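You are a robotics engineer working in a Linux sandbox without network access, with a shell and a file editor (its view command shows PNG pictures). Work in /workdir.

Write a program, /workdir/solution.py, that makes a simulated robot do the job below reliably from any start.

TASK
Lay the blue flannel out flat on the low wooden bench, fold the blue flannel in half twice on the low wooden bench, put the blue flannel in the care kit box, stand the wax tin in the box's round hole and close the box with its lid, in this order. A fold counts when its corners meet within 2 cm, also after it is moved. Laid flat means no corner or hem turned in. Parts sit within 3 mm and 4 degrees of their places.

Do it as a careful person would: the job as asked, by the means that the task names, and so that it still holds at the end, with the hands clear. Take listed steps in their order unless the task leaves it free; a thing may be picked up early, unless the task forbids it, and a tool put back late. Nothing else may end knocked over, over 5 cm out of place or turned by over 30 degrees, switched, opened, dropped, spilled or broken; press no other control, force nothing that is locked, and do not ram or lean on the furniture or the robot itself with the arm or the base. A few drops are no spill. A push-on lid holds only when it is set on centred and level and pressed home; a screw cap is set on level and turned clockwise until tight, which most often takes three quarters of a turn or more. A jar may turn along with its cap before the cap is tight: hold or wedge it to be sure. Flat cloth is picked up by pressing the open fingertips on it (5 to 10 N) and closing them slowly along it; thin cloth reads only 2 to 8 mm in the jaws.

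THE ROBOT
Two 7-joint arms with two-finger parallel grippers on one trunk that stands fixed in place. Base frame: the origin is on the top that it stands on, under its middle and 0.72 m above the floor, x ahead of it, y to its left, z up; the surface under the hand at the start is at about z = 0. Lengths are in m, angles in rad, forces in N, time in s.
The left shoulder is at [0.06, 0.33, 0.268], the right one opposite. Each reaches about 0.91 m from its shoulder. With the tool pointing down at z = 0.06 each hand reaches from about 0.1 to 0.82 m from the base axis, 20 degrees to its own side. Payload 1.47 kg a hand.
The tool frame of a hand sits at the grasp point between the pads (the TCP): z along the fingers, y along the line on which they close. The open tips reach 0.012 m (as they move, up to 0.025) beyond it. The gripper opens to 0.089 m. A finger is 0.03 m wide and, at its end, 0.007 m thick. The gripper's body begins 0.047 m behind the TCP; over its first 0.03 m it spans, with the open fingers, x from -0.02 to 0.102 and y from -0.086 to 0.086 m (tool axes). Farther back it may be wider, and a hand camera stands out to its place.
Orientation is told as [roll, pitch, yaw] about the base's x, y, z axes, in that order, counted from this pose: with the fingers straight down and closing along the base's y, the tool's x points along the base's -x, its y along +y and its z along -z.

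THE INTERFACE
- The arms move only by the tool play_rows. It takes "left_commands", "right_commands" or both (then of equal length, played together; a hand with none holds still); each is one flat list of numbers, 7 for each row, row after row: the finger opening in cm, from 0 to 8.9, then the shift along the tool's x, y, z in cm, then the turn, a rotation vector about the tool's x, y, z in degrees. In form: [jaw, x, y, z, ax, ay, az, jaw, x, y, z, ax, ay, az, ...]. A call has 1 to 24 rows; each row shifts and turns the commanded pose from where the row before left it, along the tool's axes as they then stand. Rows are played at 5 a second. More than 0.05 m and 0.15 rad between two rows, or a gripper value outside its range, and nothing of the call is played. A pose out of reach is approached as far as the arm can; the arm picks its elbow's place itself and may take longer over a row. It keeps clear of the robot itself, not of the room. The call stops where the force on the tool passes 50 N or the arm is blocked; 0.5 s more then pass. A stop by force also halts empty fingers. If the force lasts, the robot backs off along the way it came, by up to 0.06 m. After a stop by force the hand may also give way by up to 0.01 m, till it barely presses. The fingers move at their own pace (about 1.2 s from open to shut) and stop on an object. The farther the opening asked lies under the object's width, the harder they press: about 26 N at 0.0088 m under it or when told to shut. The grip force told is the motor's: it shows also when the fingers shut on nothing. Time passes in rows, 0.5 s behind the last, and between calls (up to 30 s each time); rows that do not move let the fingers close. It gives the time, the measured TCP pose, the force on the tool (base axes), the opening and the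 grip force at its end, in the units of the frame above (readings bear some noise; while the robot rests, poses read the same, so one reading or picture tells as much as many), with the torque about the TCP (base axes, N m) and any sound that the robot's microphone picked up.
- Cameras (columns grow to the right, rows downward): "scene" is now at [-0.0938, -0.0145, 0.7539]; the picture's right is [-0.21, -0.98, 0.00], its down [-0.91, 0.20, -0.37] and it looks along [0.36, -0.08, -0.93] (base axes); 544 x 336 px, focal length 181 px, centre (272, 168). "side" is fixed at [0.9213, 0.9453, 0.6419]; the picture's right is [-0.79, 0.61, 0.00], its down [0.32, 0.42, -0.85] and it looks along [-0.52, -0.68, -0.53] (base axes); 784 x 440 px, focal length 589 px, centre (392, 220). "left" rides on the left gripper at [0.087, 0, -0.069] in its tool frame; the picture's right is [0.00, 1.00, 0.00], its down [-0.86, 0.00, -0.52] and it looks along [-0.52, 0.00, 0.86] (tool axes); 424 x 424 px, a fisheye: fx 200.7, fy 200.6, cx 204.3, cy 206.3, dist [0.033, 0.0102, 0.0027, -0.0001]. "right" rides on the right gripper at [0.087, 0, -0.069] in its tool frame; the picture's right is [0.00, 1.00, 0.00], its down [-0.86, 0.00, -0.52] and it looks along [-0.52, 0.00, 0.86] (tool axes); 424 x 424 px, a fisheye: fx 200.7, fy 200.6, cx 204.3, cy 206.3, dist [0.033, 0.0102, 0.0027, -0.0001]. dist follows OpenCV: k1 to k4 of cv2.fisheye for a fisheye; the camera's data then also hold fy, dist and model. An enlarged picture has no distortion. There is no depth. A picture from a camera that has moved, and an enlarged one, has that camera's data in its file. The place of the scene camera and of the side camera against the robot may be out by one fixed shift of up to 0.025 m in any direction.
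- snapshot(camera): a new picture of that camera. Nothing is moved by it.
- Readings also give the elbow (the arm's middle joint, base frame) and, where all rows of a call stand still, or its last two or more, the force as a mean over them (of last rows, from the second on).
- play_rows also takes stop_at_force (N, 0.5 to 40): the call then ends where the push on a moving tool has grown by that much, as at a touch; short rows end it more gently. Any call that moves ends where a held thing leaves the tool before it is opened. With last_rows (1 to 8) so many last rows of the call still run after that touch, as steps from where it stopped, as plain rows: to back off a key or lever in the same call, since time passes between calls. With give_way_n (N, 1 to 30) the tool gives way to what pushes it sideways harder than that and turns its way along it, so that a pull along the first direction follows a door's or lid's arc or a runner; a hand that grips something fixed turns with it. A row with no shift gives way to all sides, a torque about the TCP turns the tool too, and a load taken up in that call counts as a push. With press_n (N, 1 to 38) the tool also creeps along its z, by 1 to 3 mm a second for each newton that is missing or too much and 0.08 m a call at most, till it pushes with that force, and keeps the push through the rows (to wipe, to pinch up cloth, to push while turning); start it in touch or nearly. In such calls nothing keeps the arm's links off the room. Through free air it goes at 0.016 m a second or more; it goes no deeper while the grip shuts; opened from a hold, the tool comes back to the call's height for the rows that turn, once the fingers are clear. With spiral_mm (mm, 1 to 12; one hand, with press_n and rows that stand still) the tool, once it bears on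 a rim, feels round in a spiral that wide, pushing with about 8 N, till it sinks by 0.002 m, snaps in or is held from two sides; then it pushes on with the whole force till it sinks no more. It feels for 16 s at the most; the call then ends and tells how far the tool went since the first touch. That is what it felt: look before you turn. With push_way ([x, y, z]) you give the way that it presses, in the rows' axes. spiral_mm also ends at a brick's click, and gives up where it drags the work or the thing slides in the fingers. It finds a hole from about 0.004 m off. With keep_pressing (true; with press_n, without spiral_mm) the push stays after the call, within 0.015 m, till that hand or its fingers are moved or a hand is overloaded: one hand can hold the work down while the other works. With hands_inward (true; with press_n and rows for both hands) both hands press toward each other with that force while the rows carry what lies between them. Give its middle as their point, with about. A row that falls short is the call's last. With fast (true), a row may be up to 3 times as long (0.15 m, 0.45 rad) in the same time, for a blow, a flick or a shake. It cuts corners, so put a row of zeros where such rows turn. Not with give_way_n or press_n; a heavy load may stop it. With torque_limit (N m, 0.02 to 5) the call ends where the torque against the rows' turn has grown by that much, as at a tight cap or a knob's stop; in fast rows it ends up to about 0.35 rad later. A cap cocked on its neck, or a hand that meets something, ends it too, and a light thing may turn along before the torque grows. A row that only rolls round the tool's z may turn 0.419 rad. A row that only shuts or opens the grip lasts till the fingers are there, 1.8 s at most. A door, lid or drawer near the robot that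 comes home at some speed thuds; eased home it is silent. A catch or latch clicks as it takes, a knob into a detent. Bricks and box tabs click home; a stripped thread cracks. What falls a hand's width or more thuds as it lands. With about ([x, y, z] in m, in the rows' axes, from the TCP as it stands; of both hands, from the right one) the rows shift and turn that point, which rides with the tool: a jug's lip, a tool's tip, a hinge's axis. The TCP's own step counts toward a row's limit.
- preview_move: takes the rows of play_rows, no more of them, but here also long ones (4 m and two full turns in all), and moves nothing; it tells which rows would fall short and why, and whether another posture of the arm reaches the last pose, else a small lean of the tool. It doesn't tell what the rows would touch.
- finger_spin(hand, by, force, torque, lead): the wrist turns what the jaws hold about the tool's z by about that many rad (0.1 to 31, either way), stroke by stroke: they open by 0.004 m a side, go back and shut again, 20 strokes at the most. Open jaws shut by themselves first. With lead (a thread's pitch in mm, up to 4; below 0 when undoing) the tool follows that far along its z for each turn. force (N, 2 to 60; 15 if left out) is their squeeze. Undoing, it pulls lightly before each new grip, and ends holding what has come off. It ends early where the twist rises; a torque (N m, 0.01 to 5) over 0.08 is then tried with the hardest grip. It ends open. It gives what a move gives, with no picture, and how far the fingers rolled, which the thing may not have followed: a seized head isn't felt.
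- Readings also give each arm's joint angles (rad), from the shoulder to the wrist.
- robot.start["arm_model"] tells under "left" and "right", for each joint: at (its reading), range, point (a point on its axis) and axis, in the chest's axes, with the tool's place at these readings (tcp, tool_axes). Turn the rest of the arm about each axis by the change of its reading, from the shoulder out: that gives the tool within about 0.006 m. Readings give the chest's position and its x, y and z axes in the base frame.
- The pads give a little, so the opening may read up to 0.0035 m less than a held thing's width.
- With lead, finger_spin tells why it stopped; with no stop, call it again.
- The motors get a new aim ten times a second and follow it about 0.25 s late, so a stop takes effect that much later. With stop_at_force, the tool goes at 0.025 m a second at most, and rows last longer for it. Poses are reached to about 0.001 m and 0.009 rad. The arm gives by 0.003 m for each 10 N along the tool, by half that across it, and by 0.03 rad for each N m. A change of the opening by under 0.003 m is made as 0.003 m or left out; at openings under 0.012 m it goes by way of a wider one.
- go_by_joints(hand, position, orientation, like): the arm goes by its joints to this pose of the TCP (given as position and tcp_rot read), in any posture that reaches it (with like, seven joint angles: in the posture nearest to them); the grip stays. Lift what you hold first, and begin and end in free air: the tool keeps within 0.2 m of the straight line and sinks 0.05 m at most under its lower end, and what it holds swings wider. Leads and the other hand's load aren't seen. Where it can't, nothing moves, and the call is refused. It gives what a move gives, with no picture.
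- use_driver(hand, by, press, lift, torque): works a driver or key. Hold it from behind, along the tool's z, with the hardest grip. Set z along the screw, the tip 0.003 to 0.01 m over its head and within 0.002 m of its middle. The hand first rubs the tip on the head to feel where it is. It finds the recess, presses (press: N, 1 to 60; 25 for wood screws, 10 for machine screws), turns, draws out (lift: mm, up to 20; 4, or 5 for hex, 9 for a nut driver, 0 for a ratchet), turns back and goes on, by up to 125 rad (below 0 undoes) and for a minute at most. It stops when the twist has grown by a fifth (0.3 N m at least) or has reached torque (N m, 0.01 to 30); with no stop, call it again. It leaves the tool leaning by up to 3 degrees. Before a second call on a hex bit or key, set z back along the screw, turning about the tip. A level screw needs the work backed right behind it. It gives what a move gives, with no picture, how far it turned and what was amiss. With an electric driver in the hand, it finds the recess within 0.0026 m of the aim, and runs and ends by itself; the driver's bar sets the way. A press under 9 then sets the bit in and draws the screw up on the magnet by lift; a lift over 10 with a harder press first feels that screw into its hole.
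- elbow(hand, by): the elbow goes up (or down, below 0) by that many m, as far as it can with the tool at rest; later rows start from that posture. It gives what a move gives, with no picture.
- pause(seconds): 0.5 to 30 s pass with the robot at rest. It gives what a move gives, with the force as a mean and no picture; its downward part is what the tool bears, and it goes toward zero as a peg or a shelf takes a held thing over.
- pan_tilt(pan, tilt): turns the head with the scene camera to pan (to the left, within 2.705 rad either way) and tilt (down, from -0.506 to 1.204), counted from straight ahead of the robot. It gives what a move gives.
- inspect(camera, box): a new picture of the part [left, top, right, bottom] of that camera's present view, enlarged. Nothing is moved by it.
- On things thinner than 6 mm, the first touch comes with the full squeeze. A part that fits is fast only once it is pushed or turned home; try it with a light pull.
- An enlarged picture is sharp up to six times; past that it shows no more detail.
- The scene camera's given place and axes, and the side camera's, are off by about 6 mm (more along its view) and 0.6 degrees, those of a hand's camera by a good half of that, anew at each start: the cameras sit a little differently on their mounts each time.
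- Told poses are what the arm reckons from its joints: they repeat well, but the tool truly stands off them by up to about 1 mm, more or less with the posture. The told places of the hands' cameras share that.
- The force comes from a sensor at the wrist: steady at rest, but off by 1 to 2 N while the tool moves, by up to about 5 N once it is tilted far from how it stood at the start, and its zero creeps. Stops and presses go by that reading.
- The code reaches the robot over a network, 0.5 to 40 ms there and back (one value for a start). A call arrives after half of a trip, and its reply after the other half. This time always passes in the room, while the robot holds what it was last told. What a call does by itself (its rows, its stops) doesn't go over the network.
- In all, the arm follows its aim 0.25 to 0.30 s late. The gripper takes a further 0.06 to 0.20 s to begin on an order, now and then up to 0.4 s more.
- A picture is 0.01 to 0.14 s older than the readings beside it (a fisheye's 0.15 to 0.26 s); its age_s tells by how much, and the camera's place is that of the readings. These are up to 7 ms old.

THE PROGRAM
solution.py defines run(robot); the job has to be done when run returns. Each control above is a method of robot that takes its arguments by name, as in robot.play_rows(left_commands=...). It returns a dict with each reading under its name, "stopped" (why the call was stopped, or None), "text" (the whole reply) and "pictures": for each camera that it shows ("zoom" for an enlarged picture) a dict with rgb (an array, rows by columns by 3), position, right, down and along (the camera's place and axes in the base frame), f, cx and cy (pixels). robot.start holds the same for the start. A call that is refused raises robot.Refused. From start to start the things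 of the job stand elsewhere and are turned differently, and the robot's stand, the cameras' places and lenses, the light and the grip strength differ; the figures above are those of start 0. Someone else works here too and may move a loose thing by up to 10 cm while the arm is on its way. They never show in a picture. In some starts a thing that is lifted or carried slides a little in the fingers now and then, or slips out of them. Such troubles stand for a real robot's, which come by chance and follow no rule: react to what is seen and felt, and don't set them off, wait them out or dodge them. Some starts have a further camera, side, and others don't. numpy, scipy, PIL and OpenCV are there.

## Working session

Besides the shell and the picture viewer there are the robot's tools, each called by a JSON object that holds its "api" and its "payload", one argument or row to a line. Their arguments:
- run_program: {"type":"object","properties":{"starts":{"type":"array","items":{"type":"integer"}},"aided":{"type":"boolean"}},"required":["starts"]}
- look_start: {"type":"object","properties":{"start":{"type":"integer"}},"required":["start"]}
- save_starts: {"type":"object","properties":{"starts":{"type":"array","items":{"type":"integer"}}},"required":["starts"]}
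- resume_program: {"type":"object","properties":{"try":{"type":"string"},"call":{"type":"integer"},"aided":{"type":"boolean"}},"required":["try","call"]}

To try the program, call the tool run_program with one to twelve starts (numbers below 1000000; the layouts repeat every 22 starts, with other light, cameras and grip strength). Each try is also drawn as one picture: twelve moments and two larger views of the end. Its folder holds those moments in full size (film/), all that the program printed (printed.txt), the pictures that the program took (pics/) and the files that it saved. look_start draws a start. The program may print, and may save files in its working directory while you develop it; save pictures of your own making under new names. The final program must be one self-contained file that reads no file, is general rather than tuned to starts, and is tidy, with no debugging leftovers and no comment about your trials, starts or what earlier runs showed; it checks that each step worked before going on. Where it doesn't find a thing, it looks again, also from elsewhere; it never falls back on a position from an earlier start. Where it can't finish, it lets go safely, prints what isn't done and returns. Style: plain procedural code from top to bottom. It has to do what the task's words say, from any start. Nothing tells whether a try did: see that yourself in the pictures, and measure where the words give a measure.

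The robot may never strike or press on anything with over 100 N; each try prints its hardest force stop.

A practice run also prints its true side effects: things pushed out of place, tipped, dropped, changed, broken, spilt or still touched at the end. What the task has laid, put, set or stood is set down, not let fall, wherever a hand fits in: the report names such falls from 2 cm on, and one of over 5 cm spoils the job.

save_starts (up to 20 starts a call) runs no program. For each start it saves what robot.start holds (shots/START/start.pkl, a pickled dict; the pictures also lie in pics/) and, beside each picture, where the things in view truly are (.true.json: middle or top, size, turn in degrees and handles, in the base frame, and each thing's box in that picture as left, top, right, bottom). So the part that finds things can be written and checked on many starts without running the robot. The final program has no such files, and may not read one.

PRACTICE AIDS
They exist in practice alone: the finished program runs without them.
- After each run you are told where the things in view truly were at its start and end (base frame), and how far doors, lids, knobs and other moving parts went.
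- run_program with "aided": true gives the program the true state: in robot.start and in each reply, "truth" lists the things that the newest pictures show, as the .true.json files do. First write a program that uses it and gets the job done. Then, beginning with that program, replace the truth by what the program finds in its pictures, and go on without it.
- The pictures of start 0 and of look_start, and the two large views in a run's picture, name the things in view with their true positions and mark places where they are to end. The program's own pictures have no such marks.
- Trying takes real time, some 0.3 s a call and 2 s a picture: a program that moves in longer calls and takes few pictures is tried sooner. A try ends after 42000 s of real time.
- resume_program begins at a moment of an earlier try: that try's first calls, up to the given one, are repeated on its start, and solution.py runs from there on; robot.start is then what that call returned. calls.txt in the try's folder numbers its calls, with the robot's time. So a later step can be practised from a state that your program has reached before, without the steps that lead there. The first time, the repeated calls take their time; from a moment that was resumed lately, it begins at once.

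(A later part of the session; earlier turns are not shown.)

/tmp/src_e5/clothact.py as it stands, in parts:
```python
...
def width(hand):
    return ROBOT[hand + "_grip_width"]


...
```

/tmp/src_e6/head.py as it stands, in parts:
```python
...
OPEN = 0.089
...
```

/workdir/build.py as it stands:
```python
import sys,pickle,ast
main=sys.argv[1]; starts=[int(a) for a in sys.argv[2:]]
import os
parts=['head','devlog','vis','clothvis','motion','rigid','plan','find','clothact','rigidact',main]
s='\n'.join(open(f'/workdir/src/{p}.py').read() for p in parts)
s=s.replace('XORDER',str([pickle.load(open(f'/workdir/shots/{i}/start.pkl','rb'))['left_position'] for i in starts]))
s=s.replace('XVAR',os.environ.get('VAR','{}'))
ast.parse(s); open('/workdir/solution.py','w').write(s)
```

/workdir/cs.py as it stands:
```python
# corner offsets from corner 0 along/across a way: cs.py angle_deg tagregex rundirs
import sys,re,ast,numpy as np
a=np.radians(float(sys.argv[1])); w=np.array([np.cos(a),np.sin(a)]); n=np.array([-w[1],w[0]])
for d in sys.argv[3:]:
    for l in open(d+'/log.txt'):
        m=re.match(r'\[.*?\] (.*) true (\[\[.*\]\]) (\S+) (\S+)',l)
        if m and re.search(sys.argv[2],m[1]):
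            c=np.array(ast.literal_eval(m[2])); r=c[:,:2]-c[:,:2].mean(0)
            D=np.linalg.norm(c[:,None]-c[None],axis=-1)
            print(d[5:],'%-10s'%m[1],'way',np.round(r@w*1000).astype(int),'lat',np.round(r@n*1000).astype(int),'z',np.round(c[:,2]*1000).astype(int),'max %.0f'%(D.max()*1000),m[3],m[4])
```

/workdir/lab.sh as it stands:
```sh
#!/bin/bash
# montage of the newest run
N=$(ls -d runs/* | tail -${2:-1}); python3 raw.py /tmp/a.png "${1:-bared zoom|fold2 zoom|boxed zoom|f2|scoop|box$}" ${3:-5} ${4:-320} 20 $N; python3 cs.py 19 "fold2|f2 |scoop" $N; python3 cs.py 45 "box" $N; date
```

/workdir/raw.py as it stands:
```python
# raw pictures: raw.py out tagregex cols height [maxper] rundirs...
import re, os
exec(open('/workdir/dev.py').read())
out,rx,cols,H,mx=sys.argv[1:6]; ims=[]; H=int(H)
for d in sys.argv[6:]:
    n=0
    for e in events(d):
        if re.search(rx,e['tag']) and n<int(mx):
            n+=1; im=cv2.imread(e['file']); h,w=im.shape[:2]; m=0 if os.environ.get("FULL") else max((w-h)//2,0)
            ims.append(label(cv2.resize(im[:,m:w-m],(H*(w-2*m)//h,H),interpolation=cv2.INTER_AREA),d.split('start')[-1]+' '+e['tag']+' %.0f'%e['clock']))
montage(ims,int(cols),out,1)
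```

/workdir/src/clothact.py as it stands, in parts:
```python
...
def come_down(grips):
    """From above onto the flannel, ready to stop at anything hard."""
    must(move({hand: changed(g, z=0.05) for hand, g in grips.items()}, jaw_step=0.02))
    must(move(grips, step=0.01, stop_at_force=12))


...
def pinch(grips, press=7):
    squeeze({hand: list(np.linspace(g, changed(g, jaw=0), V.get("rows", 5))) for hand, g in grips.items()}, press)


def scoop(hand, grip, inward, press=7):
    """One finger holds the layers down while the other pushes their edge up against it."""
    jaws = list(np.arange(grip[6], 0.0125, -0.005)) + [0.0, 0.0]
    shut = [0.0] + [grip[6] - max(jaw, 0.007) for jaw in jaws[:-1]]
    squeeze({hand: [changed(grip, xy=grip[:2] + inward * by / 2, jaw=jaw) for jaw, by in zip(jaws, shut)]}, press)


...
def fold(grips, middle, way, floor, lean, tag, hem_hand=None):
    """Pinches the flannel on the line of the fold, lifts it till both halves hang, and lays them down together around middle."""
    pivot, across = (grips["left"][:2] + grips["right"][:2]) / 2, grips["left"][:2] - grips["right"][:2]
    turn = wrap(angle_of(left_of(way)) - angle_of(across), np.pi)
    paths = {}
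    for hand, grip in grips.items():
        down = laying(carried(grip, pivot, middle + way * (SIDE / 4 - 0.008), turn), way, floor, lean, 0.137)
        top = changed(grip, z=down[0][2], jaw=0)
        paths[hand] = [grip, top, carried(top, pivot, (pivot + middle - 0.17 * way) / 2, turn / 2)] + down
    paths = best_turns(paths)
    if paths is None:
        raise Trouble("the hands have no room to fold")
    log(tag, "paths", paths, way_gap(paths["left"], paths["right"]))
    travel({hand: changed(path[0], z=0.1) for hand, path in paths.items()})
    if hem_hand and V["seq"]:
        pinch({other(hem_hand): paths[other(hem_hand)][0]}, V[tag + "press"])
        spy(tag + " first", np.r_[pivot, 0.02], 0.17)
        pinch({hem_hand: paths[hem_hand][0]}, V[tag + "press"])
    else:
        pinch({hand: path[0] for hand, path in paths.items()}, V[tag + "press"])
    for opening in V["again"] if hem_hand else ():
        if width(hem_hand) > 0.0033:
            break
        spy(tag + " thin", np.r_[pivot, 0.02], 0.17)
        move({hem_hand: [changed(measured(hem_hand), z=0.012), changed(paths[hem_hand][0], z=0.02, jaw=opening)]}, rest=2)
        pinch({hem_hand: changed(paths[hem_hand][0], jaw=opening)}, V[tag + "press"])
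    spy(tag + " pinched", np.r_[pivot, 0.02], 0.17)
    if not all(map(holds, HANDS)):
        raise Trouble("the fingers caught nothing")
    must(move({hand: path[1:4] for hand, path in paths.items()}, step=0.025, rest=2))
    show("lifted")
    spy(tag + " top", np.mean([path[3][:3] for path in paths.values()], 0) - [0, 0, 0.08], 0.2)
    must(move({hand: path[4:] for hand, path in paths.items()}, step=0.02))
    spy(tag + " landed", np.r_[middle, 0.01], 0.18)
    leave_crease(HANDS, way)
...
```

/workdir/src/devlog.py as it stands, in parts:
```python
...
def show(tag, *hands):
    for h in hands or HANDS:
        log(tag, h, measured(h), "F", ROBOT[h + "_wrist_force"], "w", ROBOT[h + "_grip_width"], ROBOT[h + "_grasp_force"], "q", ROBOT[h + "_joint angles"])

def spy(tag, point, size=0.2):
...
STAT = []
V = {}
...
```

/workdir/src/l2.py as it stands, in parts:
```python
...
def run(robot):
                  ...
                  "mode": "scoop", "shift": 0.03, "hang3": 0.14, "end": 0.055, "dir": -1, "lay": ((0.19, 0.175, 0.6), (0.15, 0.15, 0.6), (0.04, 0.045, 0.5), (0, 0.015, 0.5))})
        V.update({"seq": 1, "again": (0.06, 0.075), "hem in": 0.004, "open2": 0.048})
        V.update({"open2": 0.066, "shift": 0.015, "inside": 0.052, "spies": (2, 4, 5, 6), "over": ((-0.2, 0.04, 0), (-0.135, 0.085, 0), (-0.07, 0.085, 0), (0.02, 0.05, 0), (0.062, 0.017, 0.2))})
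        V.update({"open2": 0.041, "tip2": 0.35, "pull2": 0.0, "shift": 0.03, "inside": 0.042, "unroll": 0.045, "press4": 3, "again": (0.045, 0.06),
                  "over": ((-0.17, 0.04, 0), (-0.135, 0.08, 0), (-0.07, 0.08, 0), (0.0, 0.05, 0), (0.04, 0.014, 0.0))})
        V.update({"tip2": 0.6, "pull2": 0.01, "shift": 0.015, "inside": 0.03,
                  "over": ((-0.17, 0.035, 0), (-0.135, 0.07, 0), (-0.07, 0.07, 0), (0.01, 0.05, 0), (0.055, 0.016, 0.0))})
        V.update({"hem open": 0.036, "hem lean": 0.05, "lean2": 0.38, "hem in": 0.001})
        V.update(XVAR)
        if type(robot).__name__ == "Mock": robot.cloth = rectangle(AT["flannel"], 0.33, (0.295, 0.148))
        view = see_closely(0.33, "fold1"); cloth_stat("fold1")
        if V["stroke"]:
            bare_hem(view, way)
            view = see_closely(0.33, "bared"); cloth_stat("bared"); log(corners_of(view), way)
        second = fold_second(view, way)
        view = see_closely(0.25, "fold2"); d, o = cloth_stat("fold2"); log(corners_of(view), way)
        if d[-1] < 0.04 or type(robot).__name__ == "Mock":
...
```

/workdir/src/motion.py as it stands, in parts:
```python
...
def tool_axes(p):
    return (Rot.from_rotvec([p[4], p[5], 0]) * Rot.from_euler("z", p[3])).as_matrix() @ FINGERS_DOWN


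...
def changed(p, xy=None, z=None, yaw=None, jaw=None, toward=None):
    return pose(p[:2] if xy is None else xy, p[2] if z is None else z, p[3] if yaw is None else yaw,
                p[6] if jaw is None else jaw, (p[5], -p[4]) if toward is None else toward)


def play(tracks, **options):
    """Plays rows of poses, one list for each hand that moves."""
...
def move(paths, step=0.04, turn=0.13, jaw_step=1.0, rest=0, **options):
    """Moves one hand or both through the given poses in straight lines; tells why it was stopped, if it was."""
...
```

View /tmp/a.png

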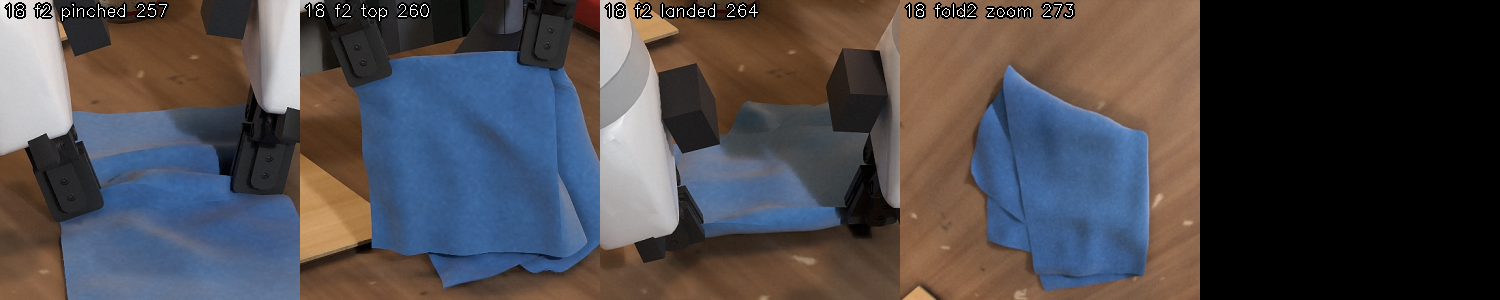

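```bash
cd /workdir && cat src/vis.py src/rigid.py src/rigidact.py
```

```text
# ---------------------------------------------------------------- cameras

MOUNT = {"left": np.zeros(6), "right": np.zeros(6)}


def frame(pic, mount=None):
    """Place and axes (columns: right, down, along) of a picture's camera, with the mount's error taken out."""
    axes = np.stack([pic["right"], pic["down"], pic["along"]], 1)
    if mount is None:
        mount = MOUNT.get(pic.get("camera"), np.zeros(6))
    return pic["position"] + axes @ mount[:3], axes @ Rot.from_rotvec(mount[3:]).as_matrix()


def bend(pic, t):
    k = pic["dist"]
    return t * (1 + k[0] * t**2 + k[1] * t**4 + k[2] * t**6 + k[3] * t**8)


def project(pic, points, mount=None):
    eye, axes = frame(pic, mount)
    d = (np.asarray(points, float) - eye) @ axes
    if pic.get("model") == "fisheye":
        r = np.hypot(d[..., 0], d[..., 1]) + 1e-12
        scale = bend(pic, np.arctan2(r, d[..., 2])) / r
    else:
        scale = 1 / np.maximum(d[..., 2], 1e-6)
    return d[..., :2] * scale[..., None] * [pic["f"], pic.get("fy", pic["f"])] + [pic["cx"] - HALF_PX, pic["cy"] - HALF_PX]


def rays(pic, pixels, mount=None):
    eye, axes = frame(pic, mount)
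    xy = (np.asarray(pixels, float) - [pic["cx"] - HALF_PX, pic["cy"] - HALF_PX]) / [pic["f"], pic.get("fy", pic["f"])]
    if pic.get("model") == "fisheye":
        r = np.linalg.norm(xy, axis=-1, keepdims=True) + 1e-12
        grid = np.linspace(0, 1.5, 600)
        xy = xy / r * np.tan(np.interp(r, bend(pic, grid), grid))
    d = np.concatenate([xy, np.ones_like(xy[..., :1])], -1) @ axes.T
    return eye, d / np.linalg.norm(d, axis=-1, keepdims=True)


def on_plane(pic, pixels, z, mount=None):
    eye, d = rays(pic, pixels, mount)
    return eye + d * ((z - eye[2]) / d[..., 2:])


def clear_view(pic, pixels):
    """Which pixels show the room, and not the gripper or the lens's rim."""
    u, v = pixels[..., 0], pixels[..., 1]
    h, w = pic["rgb"].shape[:2]
    ok = (u >= 1) & (v >= 1) & (u <= w - 2) & (v <= h - 2)
    if pic.get("model") == "fisheye":
        ok &= (np.hypot(u - pic["cx"], v - pic["cy"]) < 212) & (v < pic["cy"] + 22)
    return ok


def top_view(pic, centre, half, z, cell=0.001):
    """The picture laid on the plane at height z: image (rows along x, columns along y), valid mask, cell centres."""
    steps = (np.arange(int(round(2 * half / cell))) + 0.5) * cell - half
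    x, y = np.meshgrid(centre[0] + steps, centre[1] + steps, indexing="ij")
    points = np.stack([x, y, np.full_like(x, z)], -1)
    uv = project(pic, points).astype(np.float32)
    image = cv2.remap(np.ascontiguousarray(pic["rgb"], np.float32), uv[..., 0], uv[..., 1], cv2.INTER_CUBIC)
    return np.clip(image, 0, 255), clear_view(pic, uv), points


def peak_offset(a, b, c):
    return 0.5 * (a - c) / min(a - 2 * b + c, -1e-9)


def long_edges(fine, valid):
    """Where a band-passed view shows the outlines of things, as against the small marks of the bench."""
    strong = ((np.abs(fine) > 0.07) & valid).astype(np.uint8)
    _, labels, stats, _ = cv2.connectedComponentsWithStats(strong)
    long = np.maximum(stats[:, cv2.CC_STAT_WIDTH], stats[:, cv2.CC_STAT_HEIGHT]) > 35
    long[0] = False
    return long[labels]


def calibrate(camera, pics, centre):
    """Finds how a camera really sits on its hand, from the bench's marks as several pictures show them."""
    size, reach = 11, 15
    matches = []
    views = []
    for pic in pics:
        image, valid, points = top_view(pic, centre, 0.32, 0.0)
        grey = np.log(image.mean(2) + 8)
        fine = cv2.GaussianBlur(grey, (0, 0), 1.3) - cv2.GaussianBlur(grey, (0, 0), 6)
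        valid &= np.linalg.norm(points[..., :2] - pic["position"][:2], axis=-1) < 1.3 * pic["position"][2]
        valid &= (image[..., 0] > image[..., 2]) & ~long_edges(fine, valid)
        views.append((fine, cv2.erode(valid.astype(np.uint8), np.ones((2 * size + 5,) * 2), borderValue=0)))
    for a, b in combinations(range(len(pics)), 2):
        both = views[a][1] & views[b][1] & (camera in (pics[a]["camera"], pics[b]["camera"]))
        both[:size + reach] = both[-size - reach:] = both[:, :size + reach] = both[:, -size - reach:] = 0
        spots = cv2.goodFeaturesToTrack(views[a][0], 120, 0.001, 14, mask=both, blockSize=9)
        for j, i in ([] if spots is None else spots[:, 0].astype(int)):
            patch = views[a][0][i - size:i + size + 1, j - size:j + size + 1]
            wide = size + reach
            score = cv2.matchTemplate(views[b][0][i - wide:i + wide + 1, j - wide:j + wide + 1], patch, cv2.TM_CCOEFF_NORMED)
            m, n = np.unravel_index(score.argmax(), score.shape)
            rivals = score[np.hypot(*(np.indices(score.shape) - [[[m]], [[n]]])) > 4.5].max()
            if score[m, n] < max(0.7, rivals + 0.15) or not (0 < m < 2 * reach and 0 < n < 2 * reach):
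                continue
            shift = [m - reach + peak_offset(*score[m - 1:m + 2, n]), n - reach + peak_offset(*score[m, n - 1:n + 2]), 0]
            matches.append((a, b, project(pics[a], points[i, j]), project(pics[b], points[i, j] + 0.001 * np.array(shift))))
    if len(matches) < 20:
        return False
    index = np.array([m[:2] for m in matches])
    pixels = np.array([m[2:] for m in matches])

    def misfit(mount):
        seen = np.zeros((len(matches), 2, 2))
        for k, pic in enumerate(pics):
            seen[index == k] = on_plane(pic, pixels[index == k], 0.0, mount if pic["camera"] == camera else None)[:, :2]
        return np.r_[(seen[:, 0] - seen[:, 1]).ravel() * 1000, mount[:3] * 100, mount[3:] * 60]

    mount = np.zeros(6)
    for scale in (3.0, 1.0, 0.4):
        mount = least_squares(misfit, mount, loss="cauchy", f_scale=scale, x_scale=0.003).x
    agree = np.linalg.norm(misfit(mount)[:-6].reshape(-1, 2), axis=1) < 1.0
    log("calibration", len(matches), agree.sum(), np.median(np.abs(misfit(mount)[:-6])), mount * 1000)
    if agree.sum() < 15:
        return False
    MOUNT[camera] = mount
    return True

# ---------------------------------------------------------------- seeing the box, the lid and the tin
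# A place is [x, y, yaw, z, tilt about its x, tilt about its y]. The box's own y points to the end with the round hole.

BOX = np.array([0.212, 0.282])   # the lid has the same outline
RIM, WALL, INSERT, FLOOR = 0.044, 0.006, 0.010, 0.005
HOLE = np.array([0.0, 0.104, INSERT - RIM])
LID_TOP, LIP = 0.010, 0.006
TIN_RADIUS, TIN_TOP, HOLE_RADIUS = 0.026, 0.031, 0.027
YELLOW, BLUISH = np.array([-1.0, 2.0, -1.0]), np.array([-1.0, 0.0, 1.0])
MAPLE = YELLOW + [0, 0.25, 0]
BENCH = np.zeros(3)              # the logarithm of the bench's colour


def learn_bench(pics):
    colours = []
    for pic in pics:
        image, valid, _ = top_view(pic, pic["position"], 0.25, 0.0, 0.005)
        colours.append(np.log(image[valid] + 3))
    colours = np.vstack(colours)
    level = colours.mean(1, keepdims=True)
    BENCH[:] = np.median(colours - level, 0) + np.median(level)


def mosaic(pics, centre, half, z, cell):
    """The colours of a plane against the bench's, each cell from the picture that sees it most steeply."""
    best, colour = 0.0, 0.0
    for pic in pics:
        image, valid, points = top_view(pic, centre, half, z, cell)
        steep = valid / np.linalg.norm(points - pic["position"], axis=-1)
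        colour = np.where((steep > best)[..., None], np.log(cv2.GaussianBlur(image, (0, 0), 0.7) + 3) - BENCH, colour)
        best = np.maximum(best, steep)
    return colour.astype(np.float32), points


def ramp(value, low, high):
    return np.clip((value - low) / (high - low), 0, 1).astype(np.float32)


def mean_over(grid, patch):
    return cv2.filter2D(grid.astype(np.float32), -1, (patch / patch.sum()).astype(np.float32), borderType=cv2.BORDER_CONSTANT)


def patch_axes(half, cell, yaw):
    steps = np.arange(-round(half / cell), round(half / cell) + 1) * cell
    xy = np.stack(np.meshgrid(steps, steps, indexing="ij"), -1)
    return xy @ heading(yaw), xy @ left_of(heading(yaw))


def stands_out(value, u, v, out, band):
    """By how much the value inside an outline passes the one outside it, on nearly all sides. out: the distance from the outline."""
    sector = np.floor(np.arctan2(v, u) / (np.pi / 4)) % 8
    steps = np.sort([mean_over(value, (sector == k) & (out > -band) & (out < 0)) - mean_over(value, (sector == k) & (out > 0) & (out < band))
                     for k in range(8)], 0)
    return np.maximum(np.minimum(steps[:7].mean(0), 2 * steps[2]), 0)


def best_of(scores, points, yaws, z, least):
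    k, i, j = np.unravel_index(np.argmax(scores), np.shape(scores))
    log("rough", points[i, j], scores[k][i, j])
    return np.r_[points[i, j, :2], yaws[k], z, 0, 0] if scores[k][i, j] > least else None


def rough_lid(pics, centre, half, z=LID_TOP):
    """A maple rectangle with a brass knob in its middle."""
    colour, points = mosaic(pics, centre, half, z, 0.005)
    brass = ramp(colour @ YELLOW, 0.35, 0.6) * ramp(colour[..., 0], -0.9, -0.5)
    knob = cv2.dilate(cv2.blur(brass, (2, 2)), np.ones((11, 11)))
    yaws, scores = np.radians(np.arange(0, 180, 5)), []
    for yaw in yaws:
        u, v = patch_axes(0.21, 0.005, yaw)
        out = np.maximum(np.abs(u) - BOX[0] / 2, np.abs(v) - BOX[1] / 2)
        scores.append(stands_out(np.clip(colour @ MAPLE, -0.3, 0.5), u, v, out, 0.02) * (0.3 + 0.7 * knob))
    return best_of(scores, points, yaws, z, 0.08)


def rough_box(pics, centre, half):
    """A square of green felt, or of flannel, with a strip of maple along one side."""
    colour, points = mosaic(pics, centre, half, 0.015, 0.005)
    lining = ramp(colour[..., 1] - colour[..., 0], 0.17, 0.27)
    wood = ramp(colour @ MAPLE, 0.0, 0.2) * (1 - lining)
    yaws, scores = np.radians(np.arange(0, 360, 5)), []
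    for yaw in yaws:
        u, v = patch_axes(0.21, 0.005, yaw)
        out = np.maximum(np.abs(u), np.abs(v + 0.035)) - 0.1
        square = mean_over(lining, out < 0) - mean_over(lining, (out > 0) & (out < 0.025))
        scores.append(np.maximum(square, 0) * np.sqrt(mean_over(wood, (np.abs(u) < 0.1) & (np.abs(v - 0.1) < 0.035)).clip(0, 1)))
    return best_of(scores, points, yaws, RIM, 0.3)


def rough_tin(pics, centre, half, z=TIN_TOP):
    """A disc of bare metal, which is less brown than the wood around it."""
    colour, points = mosaic(pics, centre, half, z, 0.002)
    u, v = patch_axes(0.04, 0.002, 0)
    return best_of([stands_out(np.clip(colour @ BLUISH, -0.4, 0.4), u, v, np.hypot(u, v) - TIN_RADIUS, 0.01)], points, [0], z, 0.09)


def placed(place, local):
    """Points given in a thing's own axes, in the base frame."""
    turn = Rot.from_euler("z", place[2]) * Rot.from_rotvec([place[4], place[5], 0])
    return np.asarray(local, float) @ turn.as_matrix().T + place[[0, 1, 3]]


def rectangle_edges(size):
    """Points along the sides of a rectangle, and their outward normals."""
    points, normals = [], []
    for normal in ([1, 0], [0, 1], [-1, 0], [0, -1]):
        way = left_of(np.array(normal))
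        reach = np.abs(way) @ size / 2 - 0.012
        for along in np.linspace(-reach, reach, 22):
            points.append([*(normal * size / 2 + along * way), 0])
            normals.append([*normal, 0])
    return np.array(points), np.array(normals, float)


def circle_edges(radius):
    normals = np.c_[heading(np.linspace(0, 2 * np.pi, 40, endpoint=False)).T, np.zeros(40)]
    return radius * normals, normals


def find_steps(pic, points, normals, reach, tint):
    """For each point, the pixel nearby along its normal where the tint falls most sharply."""
    along = np.arange(-reach - 0.004, reach + 0.004, 0.0004)
    across = np.cross(normals, [0, 0, 1])[:, None, None] * np.linspace(-0.002, 0.002, 3)[:, None]
    uv = project(pic, points[:, None, None] + normals[:, None, None] * along[:, None, None] + across)
    colours = np.stack([map_coordinates(pic["rgb"][..., c].astype(float), [uv[..., 1], uv[..., 0]], order=1).mean(2) for c in range(3)], -1)
    step = -gaussian_filter1d(np.log(colours + 3) @ tint, min(1.5 + 300 * reach, 4.0), axis=1, order=1)
    top = step[:, 10:-10].argmax(1) + 10
    offsets = [along[k] + 0.0004 * np.clip(peak_offset(*row[k - 1:k + 2]), -1, 1) for row, k in zip(step, top)]
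    seen = clear_view(pic, uv[:, [10, -10], 1]).all(1)
    return project(pic, points + normals * np.array(offsets)[:, None]), seen, step.max(1) > 0.003


def fit_edges(pics, place, edges, tint, free, reaches):
    """Moves a place till the thing's edges lie where the pictures show them. edges gives their points and normals, in the
    thing's axes, for a camera's eye in those axes. Returns the place and the share of the edges in view that agree."""
    place = np.array(place, float)
    for reach in reaches:
        local, normals, eyes, ways, in_view = [], [], [], [], 0
        for pic in pics:
            origin, eye = placed(place, [0, 0, 0]), frame(pic)[0]
            axes = placed(place, np.eye(3)) - origin
            points, outward = edges(axes @ (eye - origin))
            pixels, seen, clear = find_steps(pic, placed(place, points), outward @ axes, reach, tint)
            use, in_view = seen & clear, in_view + seen.sum()
            local, normals = local + list(points[use]), normals + list(outward[use])
            eyes, ways = eyes + [eye] * use.sum(), ways + list(rays(pic, pixels[use])[1])
        if len(local) < 15:
            return place, 0.0

        def misfit(change):
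            trial = place + change @ np.eye(6)[free]
            axes = placed(trial, np.eye(3)) - placed(trial, [0, 0, 0])
            gap, way = (np.array(eyes) - placed(trial, local)) @ axes.T, np.array(ways) @ axes.T
            return ((gap - way * gap[:, 2:] / way[:, 2:]) * normals).sum(1) * 1000

        change = np.zeros(len(free))
        for scale in (400 * reach, 150 * reach + 0.3):
            change = least_squares(misfit, change, loss="cauchy", f_scale=scale, x_scale=0.01).x
        off = misfit(change)
        place += change @ np.eye(6)[free]
    log("fit", place, len(off), in_view, "bias", np.median(off).round(2), "scatter", np.median(np.abs(off)).round(2))
    return place, (np.abs(off) < 2).sum() / in_view


def hollow(edges, eye, depth):
    """The edges of a hollow where its floor meets the walls that the eye sees, and along the top of the others."""
    points, normals = edges
    points[:, 2] -= depth * (((eye - points) * normals).sum(1) < 0)
    return points, normals


def box_edges(eye):
    """The dark walls against the floor inside and against the bench outside, with the normals pointing into the walls."""
    inner, outer = rectangle_edges(BOX - 2 * WALL), rectangle_edges(BOX)
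    inner = hollow(inner, eye, RIM - np.where(inner[0][:, 1] > 0.068, INSERT, FLOOR))
    outer = hollow((outer[0], -outer[1]), eye, RIM)
    return np.vstack([inner[0], outer[0]]), np.vstack([inner[1], outer[1]])


def fit_box(pics, place):
    return fit_edges(pics, place, box_edges, YELLOW, [0, 1, 2], (0.016, 0.007, 0.003))


def fit_lid(pics, place, free=(0, 1, 2)):
    return fit_edges(pics, place, lambda eye: rectangle_edges(BOX), MAPLE, list(free), (0.016, 0.007, 0.002))


def fit_tin(pics, place, free=(0, 1)):
    return fit_edges(pics, place, lambda eye: circle_edges(TIN_RADIUS), BLUISH, list(free), (0.005, 0.002))


def fit_hole(pics, place, free=(0, 1)):
    return fit_edges(pics, place, lambda eye: hollow(circle_edges(HOLE_RADIUS), eye, INSERT - FLOOR), -MAPLE, list(free), (0.005, 0.002))

# ---------------------------------------------------------------- handling the tin and the lid

def grasp(grip, least, most):
    """Comes down on a thing, shuts the left hand on it and checks its width."""
    must(move({"left": changed(grip, z=grip[2] + 0.028)}))
    must(move({"left": grip}, step=0.01, stop_at_force=8))
    move({"left": changed(grip, jaw=0)}, rest=2)
    show("grasped", "left")
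    if not least < width("left") < most:
        raise Trouble("the fingers missed")


def seat(goal, spiral, tag):
    """Lowers what the left hand holds to the goal, and feels for the way in if it meets an edge."""
    must(move({"left": changed(goal, z=goal[2] + 0.012)}, step=0.02, rest=1))
    move({"left": changed(goal, z=goal[2] - 0.004)}, step=0.002, stop_at_force=4)
    show(tag + " touch %.4f" % (measured("left")[2] - goal[2]), "left")
    STAT.append("%s touch%.1f" % (tag, 1000 * (measured("left")[2] - goal[2])))
    if measured("left")[2] > goal[2] + 0.002:
        play({"left": [measured("left")] * 3}, press_n=8, spiral_mm=spiral)
        log(ROBOT["text"].split("\n")[-3:])
        show(tag + " spiral", "left")
        STAT.append("spiral%.1f" % (1000 * (measured("left")[2] - goal[2])))


def release(opening):
    p = changed(measured("left"), jaw=opening)
    move({"left": p}, rest=2)
    move({"left": leaned("left", changed(p, z=p[2] + 0.07, toward=(0, 0)))}, step=0.02)


def ring(place, radius):
    return placed(place, circle_edges(radius)[0])


def see_hole(pic):
    centre = placed(AT["box"], HOLE)
    hole = np.r_[centre[:2], 0, centre[2], 0, 0]
    TAG[0] = "hole"
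    hole, share = fit_hole([enlarged(pic, ring(hole, 0.042))], hole)
    log("hole", hole, share, "from box", centre)
    return hole


def stand_tin():
    toward_mast = angle_of(-AT["tin"][:2])
    yaw = best_turn("left", pose(AT["tin"], 0.1, toward_mast, OPEN), 2 * np.pi)[3]
    pic = locate("tin", yaw, ahead=0.08)
    TAG[0] = "tin close"
    AT["tin"], share = fit_tin([enlarged(pic, ring(AT["tin"], 0.045))], AT["tin"])
    check("tin", AT["tin"], share)
    grip = pose(AT["tin"], 0.013, yaw, 0.078)
    must(move({"left": changed(grip, z=0.07)}))
    grasp(grip, 0.046, 0.056)
    must(move({"left": changed(measured("left"), z=0.15)}, step=0.03))
    TAG[0] = "tin held"
    picture("left")
    yaw = best_turn("left", pose(AT["box"], 0.1, AT["box"][2] + np.pi / 2, 0), 2 * np.pi)[3]
    locate("box", yaw)
    hole = see_hole(look_down(placed(AT["box"], HOLE), 0.2, yaw, ahead=0.0))
    goal = pose(hole, grip[2] + FLOOR, yaw, 0)
    must(move({"left": changed(goal, z=0.09)}, rest=2))
    TAG[0] = "tin over"
    picture("left")
    seat(goal, 5, "tin")
    release(0.07)
    pic = look_down(hole, 0.2, yaw, ahead=0.0)
    TAG[0] = "tin stood"
    tin, share = fit_tin([enlarged(pic, ring(hole, 0.045))], np.r_[hole[:2], 0, TIN_TOP + FLOOR, 0, 0])
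    check("tin", tin, share)
    STAT.append("tin off %.1f" % (1000 * np.linalg.norm(tin[:2] - hole[:2])))


def lid_turns():
    """The hand's yaws at the lid and at the box, with the lid's short side along the hand's x."""
    options = []
    for k, m in product(range(-4, 3), range(-4, 3)):
        path = [pose(AT["lid"], 0.1, AT["lid"][2] + k * np.pi, 0), pose(AT["box"], 0.1, AT["box"][2] + m * np.pi, 0)]
        options.append((10 * min(wrist_room("left", path), 0.9) - abs(path[1][3] - path[0][3]), path[0][3], path[1][3]))
    return max(options)[1:]


def close_box():
    locate("box", lid_turns()[1])
    locate("lid", lid_turns()[0])
    yaw, end_yaw = lid_turns()
    grip = pose(AT["lid"], LID_TOP + 0.005, yaw, 0.06)
    travel({"left": changed(grip, z=0.11)}, rest=2)
    TAG[0] = "lid close"
    lid, share = fit_lid([picture("left")], AT["lid"])
    check("lid", lid, share)
    grip = changed(grip, xy=lid)
    grasp(grip, 0.012, 0.028)
    rest = lid[3]
    away = unit(lid[:2] - SHOULDER["right"]) * 0.04
    must(move({"left": [changed(grip, z=0.06, jaw=0), changed(grip, xy=lid[:2] + away, z=0.13, jaw=0)]}, step=0.02))
    over = leaned("left", pose(AT["box"], 0.13, end_yaw, 0))
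    must(move({"left": changed(over, xy=over[:2] + 0.17 * heading(end_yaw), z=0.28, toward=(0, 0))}, step=0.03, turn=0.1, rest=2) if V["strip"] else None)
    if V["strip"]:
        TAG[0] = "strip"
        picture("left")
    must(move({"left": changed(over, z=0.1, toward=(0, 0))}, step=0.03, turn=0.1, rest=2))
    hand = measured("left")
    TAG[0] = "lid held"
    held, share = fit_lid([picture("left")], np.r_[hand[:2], lid[2] + hand[3] - yaw, hand[2] - grip[2] + rest, 0, 0])
    log("held", held, share, "hand", hand)
    check("lid", held, share)
    held_axes = (placed(held, np.eye(3)) - placed(held, [0, 0, 0])).T
    turn = Rot.from_euler("z", held[2] + wrap(AT["box"][2] - held[2], np.pi)).as_matrix() @ held_axes.T
    tip = np.r_[AT["box"][:2], RIM + LID_TOP - LIP] + turn @ (hand[:3] - placed(held, [0, 0, 0]))
    goal = pose_of(tip, turn @ tool_axes(hand), hand[3], 0)
    log("goal", goal)
    seat(goal, 5, "lid")
    release(0.05)
    pic = look_down(AT["box"], 0.33, end_yaw)
    TAG[0] = "lid on"
    lid, share = fit_lid([pic], np.r_[AT["box"][:3], RIM + LID_TOP - LIP, 0, 0], range(6))
    check("lid", lid, share)
    STAT.append("lid off %.1f z%.1f" % (1000 * np.linalg.norm(lid[:2] - AT["box"][:2]), 1000 * lid[3]))
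```

```bash
cd /workdir && python3 - <<'E'
s=open('src/clothact.py').read()
i=s.index('    if hem_hand and V["seq"]:'); j=s.index('    spy(tag + " pinched"')
s=s[:i]+'''    if hem_hand:
        gather({hand: path[0] for hand, path in paths.items()}, hem_hand)
    else:
        pinch({hand: path[0] for hand, path in paths.items()}, V[tag + "press"])
'''+s[j:]
s=s.replace('''def scoop(''','''def with_opening(p, jaw):
    """The pose with another opening and the fingertips as high as before: wide open, the fingers reach less far."""
    return np.r_[p[:3] + tool_axes(p)[:, 2] * np.interp(jaw, (0.04, 0.06, 0.075, OPEN), (0, 0.004, 0.008, 0.013)), p[3:6], jaw]


def gather(grips, hem_hand):
    """Pushes both layers up into a ridge between the fingertips, and then takes that ridge by its top."""
    tracks = {}
    for hand, grip in grips.items():
        jaws = list(np.linspace(grip[6], V["arch"], V["arch rows"]))
        jaws = jaws[:1] * V["lead"] + jaws if hand == hem_hand else jaws + jaws[-1:] * V["lead"]
        tracks[hand] = [with_opening(grip, jaw) for jaw in jaws[:1] * 3 + jaws + jaws[-1:]]
    come_down({hand: track[0] for hand, track in tracks.items()})
    play(tracks, press_n=V["f2press"])
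    spy("f2 arch", np.r_[np.mean([g[:2] for g in grips.values()], 0), 0.02], 0.17)
    move({hand: [changed(grip, z=V["clamp"], jaw=V["arch"]), changed(grip, z=V["clamp"], jaw=0)] for hand, grip in grips.items()}, rest=2)
    for hand in tracks:
        show("pinched", hand)
    STAT.append("/".join("%s%.1f" % (hand[0], width(hand) * 1000) for hand in tracks))


def scoop(''')
s=s.replace('''way, floor, lean, 0.137)''','''way, floor, lean, V["hang2"] if hem_hand else 0.137)''')
open('src/clothact.py','w').write(s)
s=open('src/l2.py').read()
s=s.replace('''        V.update(XVAR)''','''        V.update({"hem open": 0.08, "open2": 0.08, "hem lean": 0.25, "lean2": 0.25, "hem in": 0.004, "bias2": 0.0, "tip2": 0.55, "arch": 0.028, "arch rows": 7, "lead": 2, "clamp": 0.016, "hang2": 0.13})
        V.update(XVAR)''')
open('src/l2.py','w').write(s)
E
VAR='{}' python3 build.py l2 && python3 mock.py 18 | tail -3
```

```text
 l2.5 2.5 2.5 2.5 2.5 2.5 boxed[150 150 150 150 212 212] o0.99 z10
 real 1
18 clock 48
```

{"api": "resume_program", "payload": {
  "try": "010_start18",
  "call": 133,
  "aided": true
}}

```text
start 18: the program ran to its end; ended at 290 s after 46 calls; force stops 0; side effects: none; picture: runs/027_start18/film.png
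truly, at the start (base frame, m): blue flannel middle [0.408, 0.036, 0.02], its own corners [[0.391, -0.051, 0.009], [0.468, 0.023, 0.003], [0.429, 0.147, 0.001], [0.32, -0.008, 0.003]], 30% lying open; low wooden bench top [0.297, 0.17, 0.0], turned 45.0 degrees; care kit box inside top [0.711, 0.23, 0.005], turned 45.0 degrees; red wax tin middle [0.12, -0.018, 0.016], turned 53.0 degrees; maple box lid middle [0.208, -0.213, 0.018], turned -135.0 degrees
truly, at the end (base frame, m): blue flannel middle [0.7, 0.219, 0.01], its own corners [[0.712, 0.122, 0.007], [0.708, 0.128, 0.006], [0.695, 0.116, 0.007], [0.695, 0.118, 0.011]], 28% lying open; low wooden bench top [0.297, 0.17, 0.0], turned 45.0 degrees; care kit box inside top [0.711, 0.23, 0.005], turned 45.0 degrees; red wax tin middle [0.12, -0.018, 0.016], turned 53.0 degrees; maple box lid middle [0.208, -0.213, 0.018], turned -135.0 degrees; care kit box middle [0.686, 0.254, 0.022], turned 45.0 degrees
fold1[  5   9 292 296 298 302] o0.52 z14
 l4.7/r9.9 fold2[ 2  5  7 19 20 21] o0.26 z26
 l2.5 2.5 2.5 2.5 2.5 2.5 boxed[ 4  7 17 18 18 18] o0.28 z32
 real 756
```

```bash
cd /workdir && ./lab.sh "fold2 zoom|boxed zoom|f2 [aptl]|scoop|[45] box$" 1 5 300
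```

```text
027_start18 f2 arch    way [-124  119  125 -121] lat [-2  0  2  1] z [2 6 2 1] max 249 0.037 0.43
027_start18 f2 pinched way [-124  119  125 -121] lat [-3  0  2  1] z [2 6 3 1] max 249 0.038 0.42
027_start18 f2 top     way [-21  34  -3 -10] lat [ 2 -2 -1  1] z [31 43 24 29] max 57 0.178 0.08
027_start18 f2 landed  way [-5 15 -5 -5] lat [-2 -3  3  2] z [3 1 1 3] max 21 0.037 0.24
027_start18 fold2      way [-4 15 -6 -5] lat [-2 -3  3  2] z [5 1 1 3] max 21 0.26 0.026
027_start18 scooped    way [ 0 12 -7 -6] lat [-3 -2  3  2] z [5 1 1 3] max 20 0.027 0.25
027_start18 scoop lifted way [ 0 13 -7 -6] lat [-3 -2  3  2] z [6 1 1 4] max 21 0.05 0.24
027_start18 2 box      way [ 3 11 -7 -7] lat [-8 -4  6  5] z [1 1 1 3] max 21 0.047 0.25
027_start18 4 box      way [ 6 11 -9 -8] lat [-8 -1  4  4] z [1 1 1 3] max 21 0.082 0.23
027_start18 5 box      way [ 1  1 -1  0] lat [-7  2  2  3] z [13  6 29 31] max 25 0.063 0.21
027_start18 6 box      way [ 8  8 -9 -7] lat [-6  1  2  3] z [ 8  6  8 12] max 19 0.031 0.27
027_start18 boxed      way [ 7  9 -9 -7] lat [-6  1  2  3] z [ 7  6  7 11] max 18 0.28 0.032
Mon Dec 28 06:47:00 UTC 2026
```

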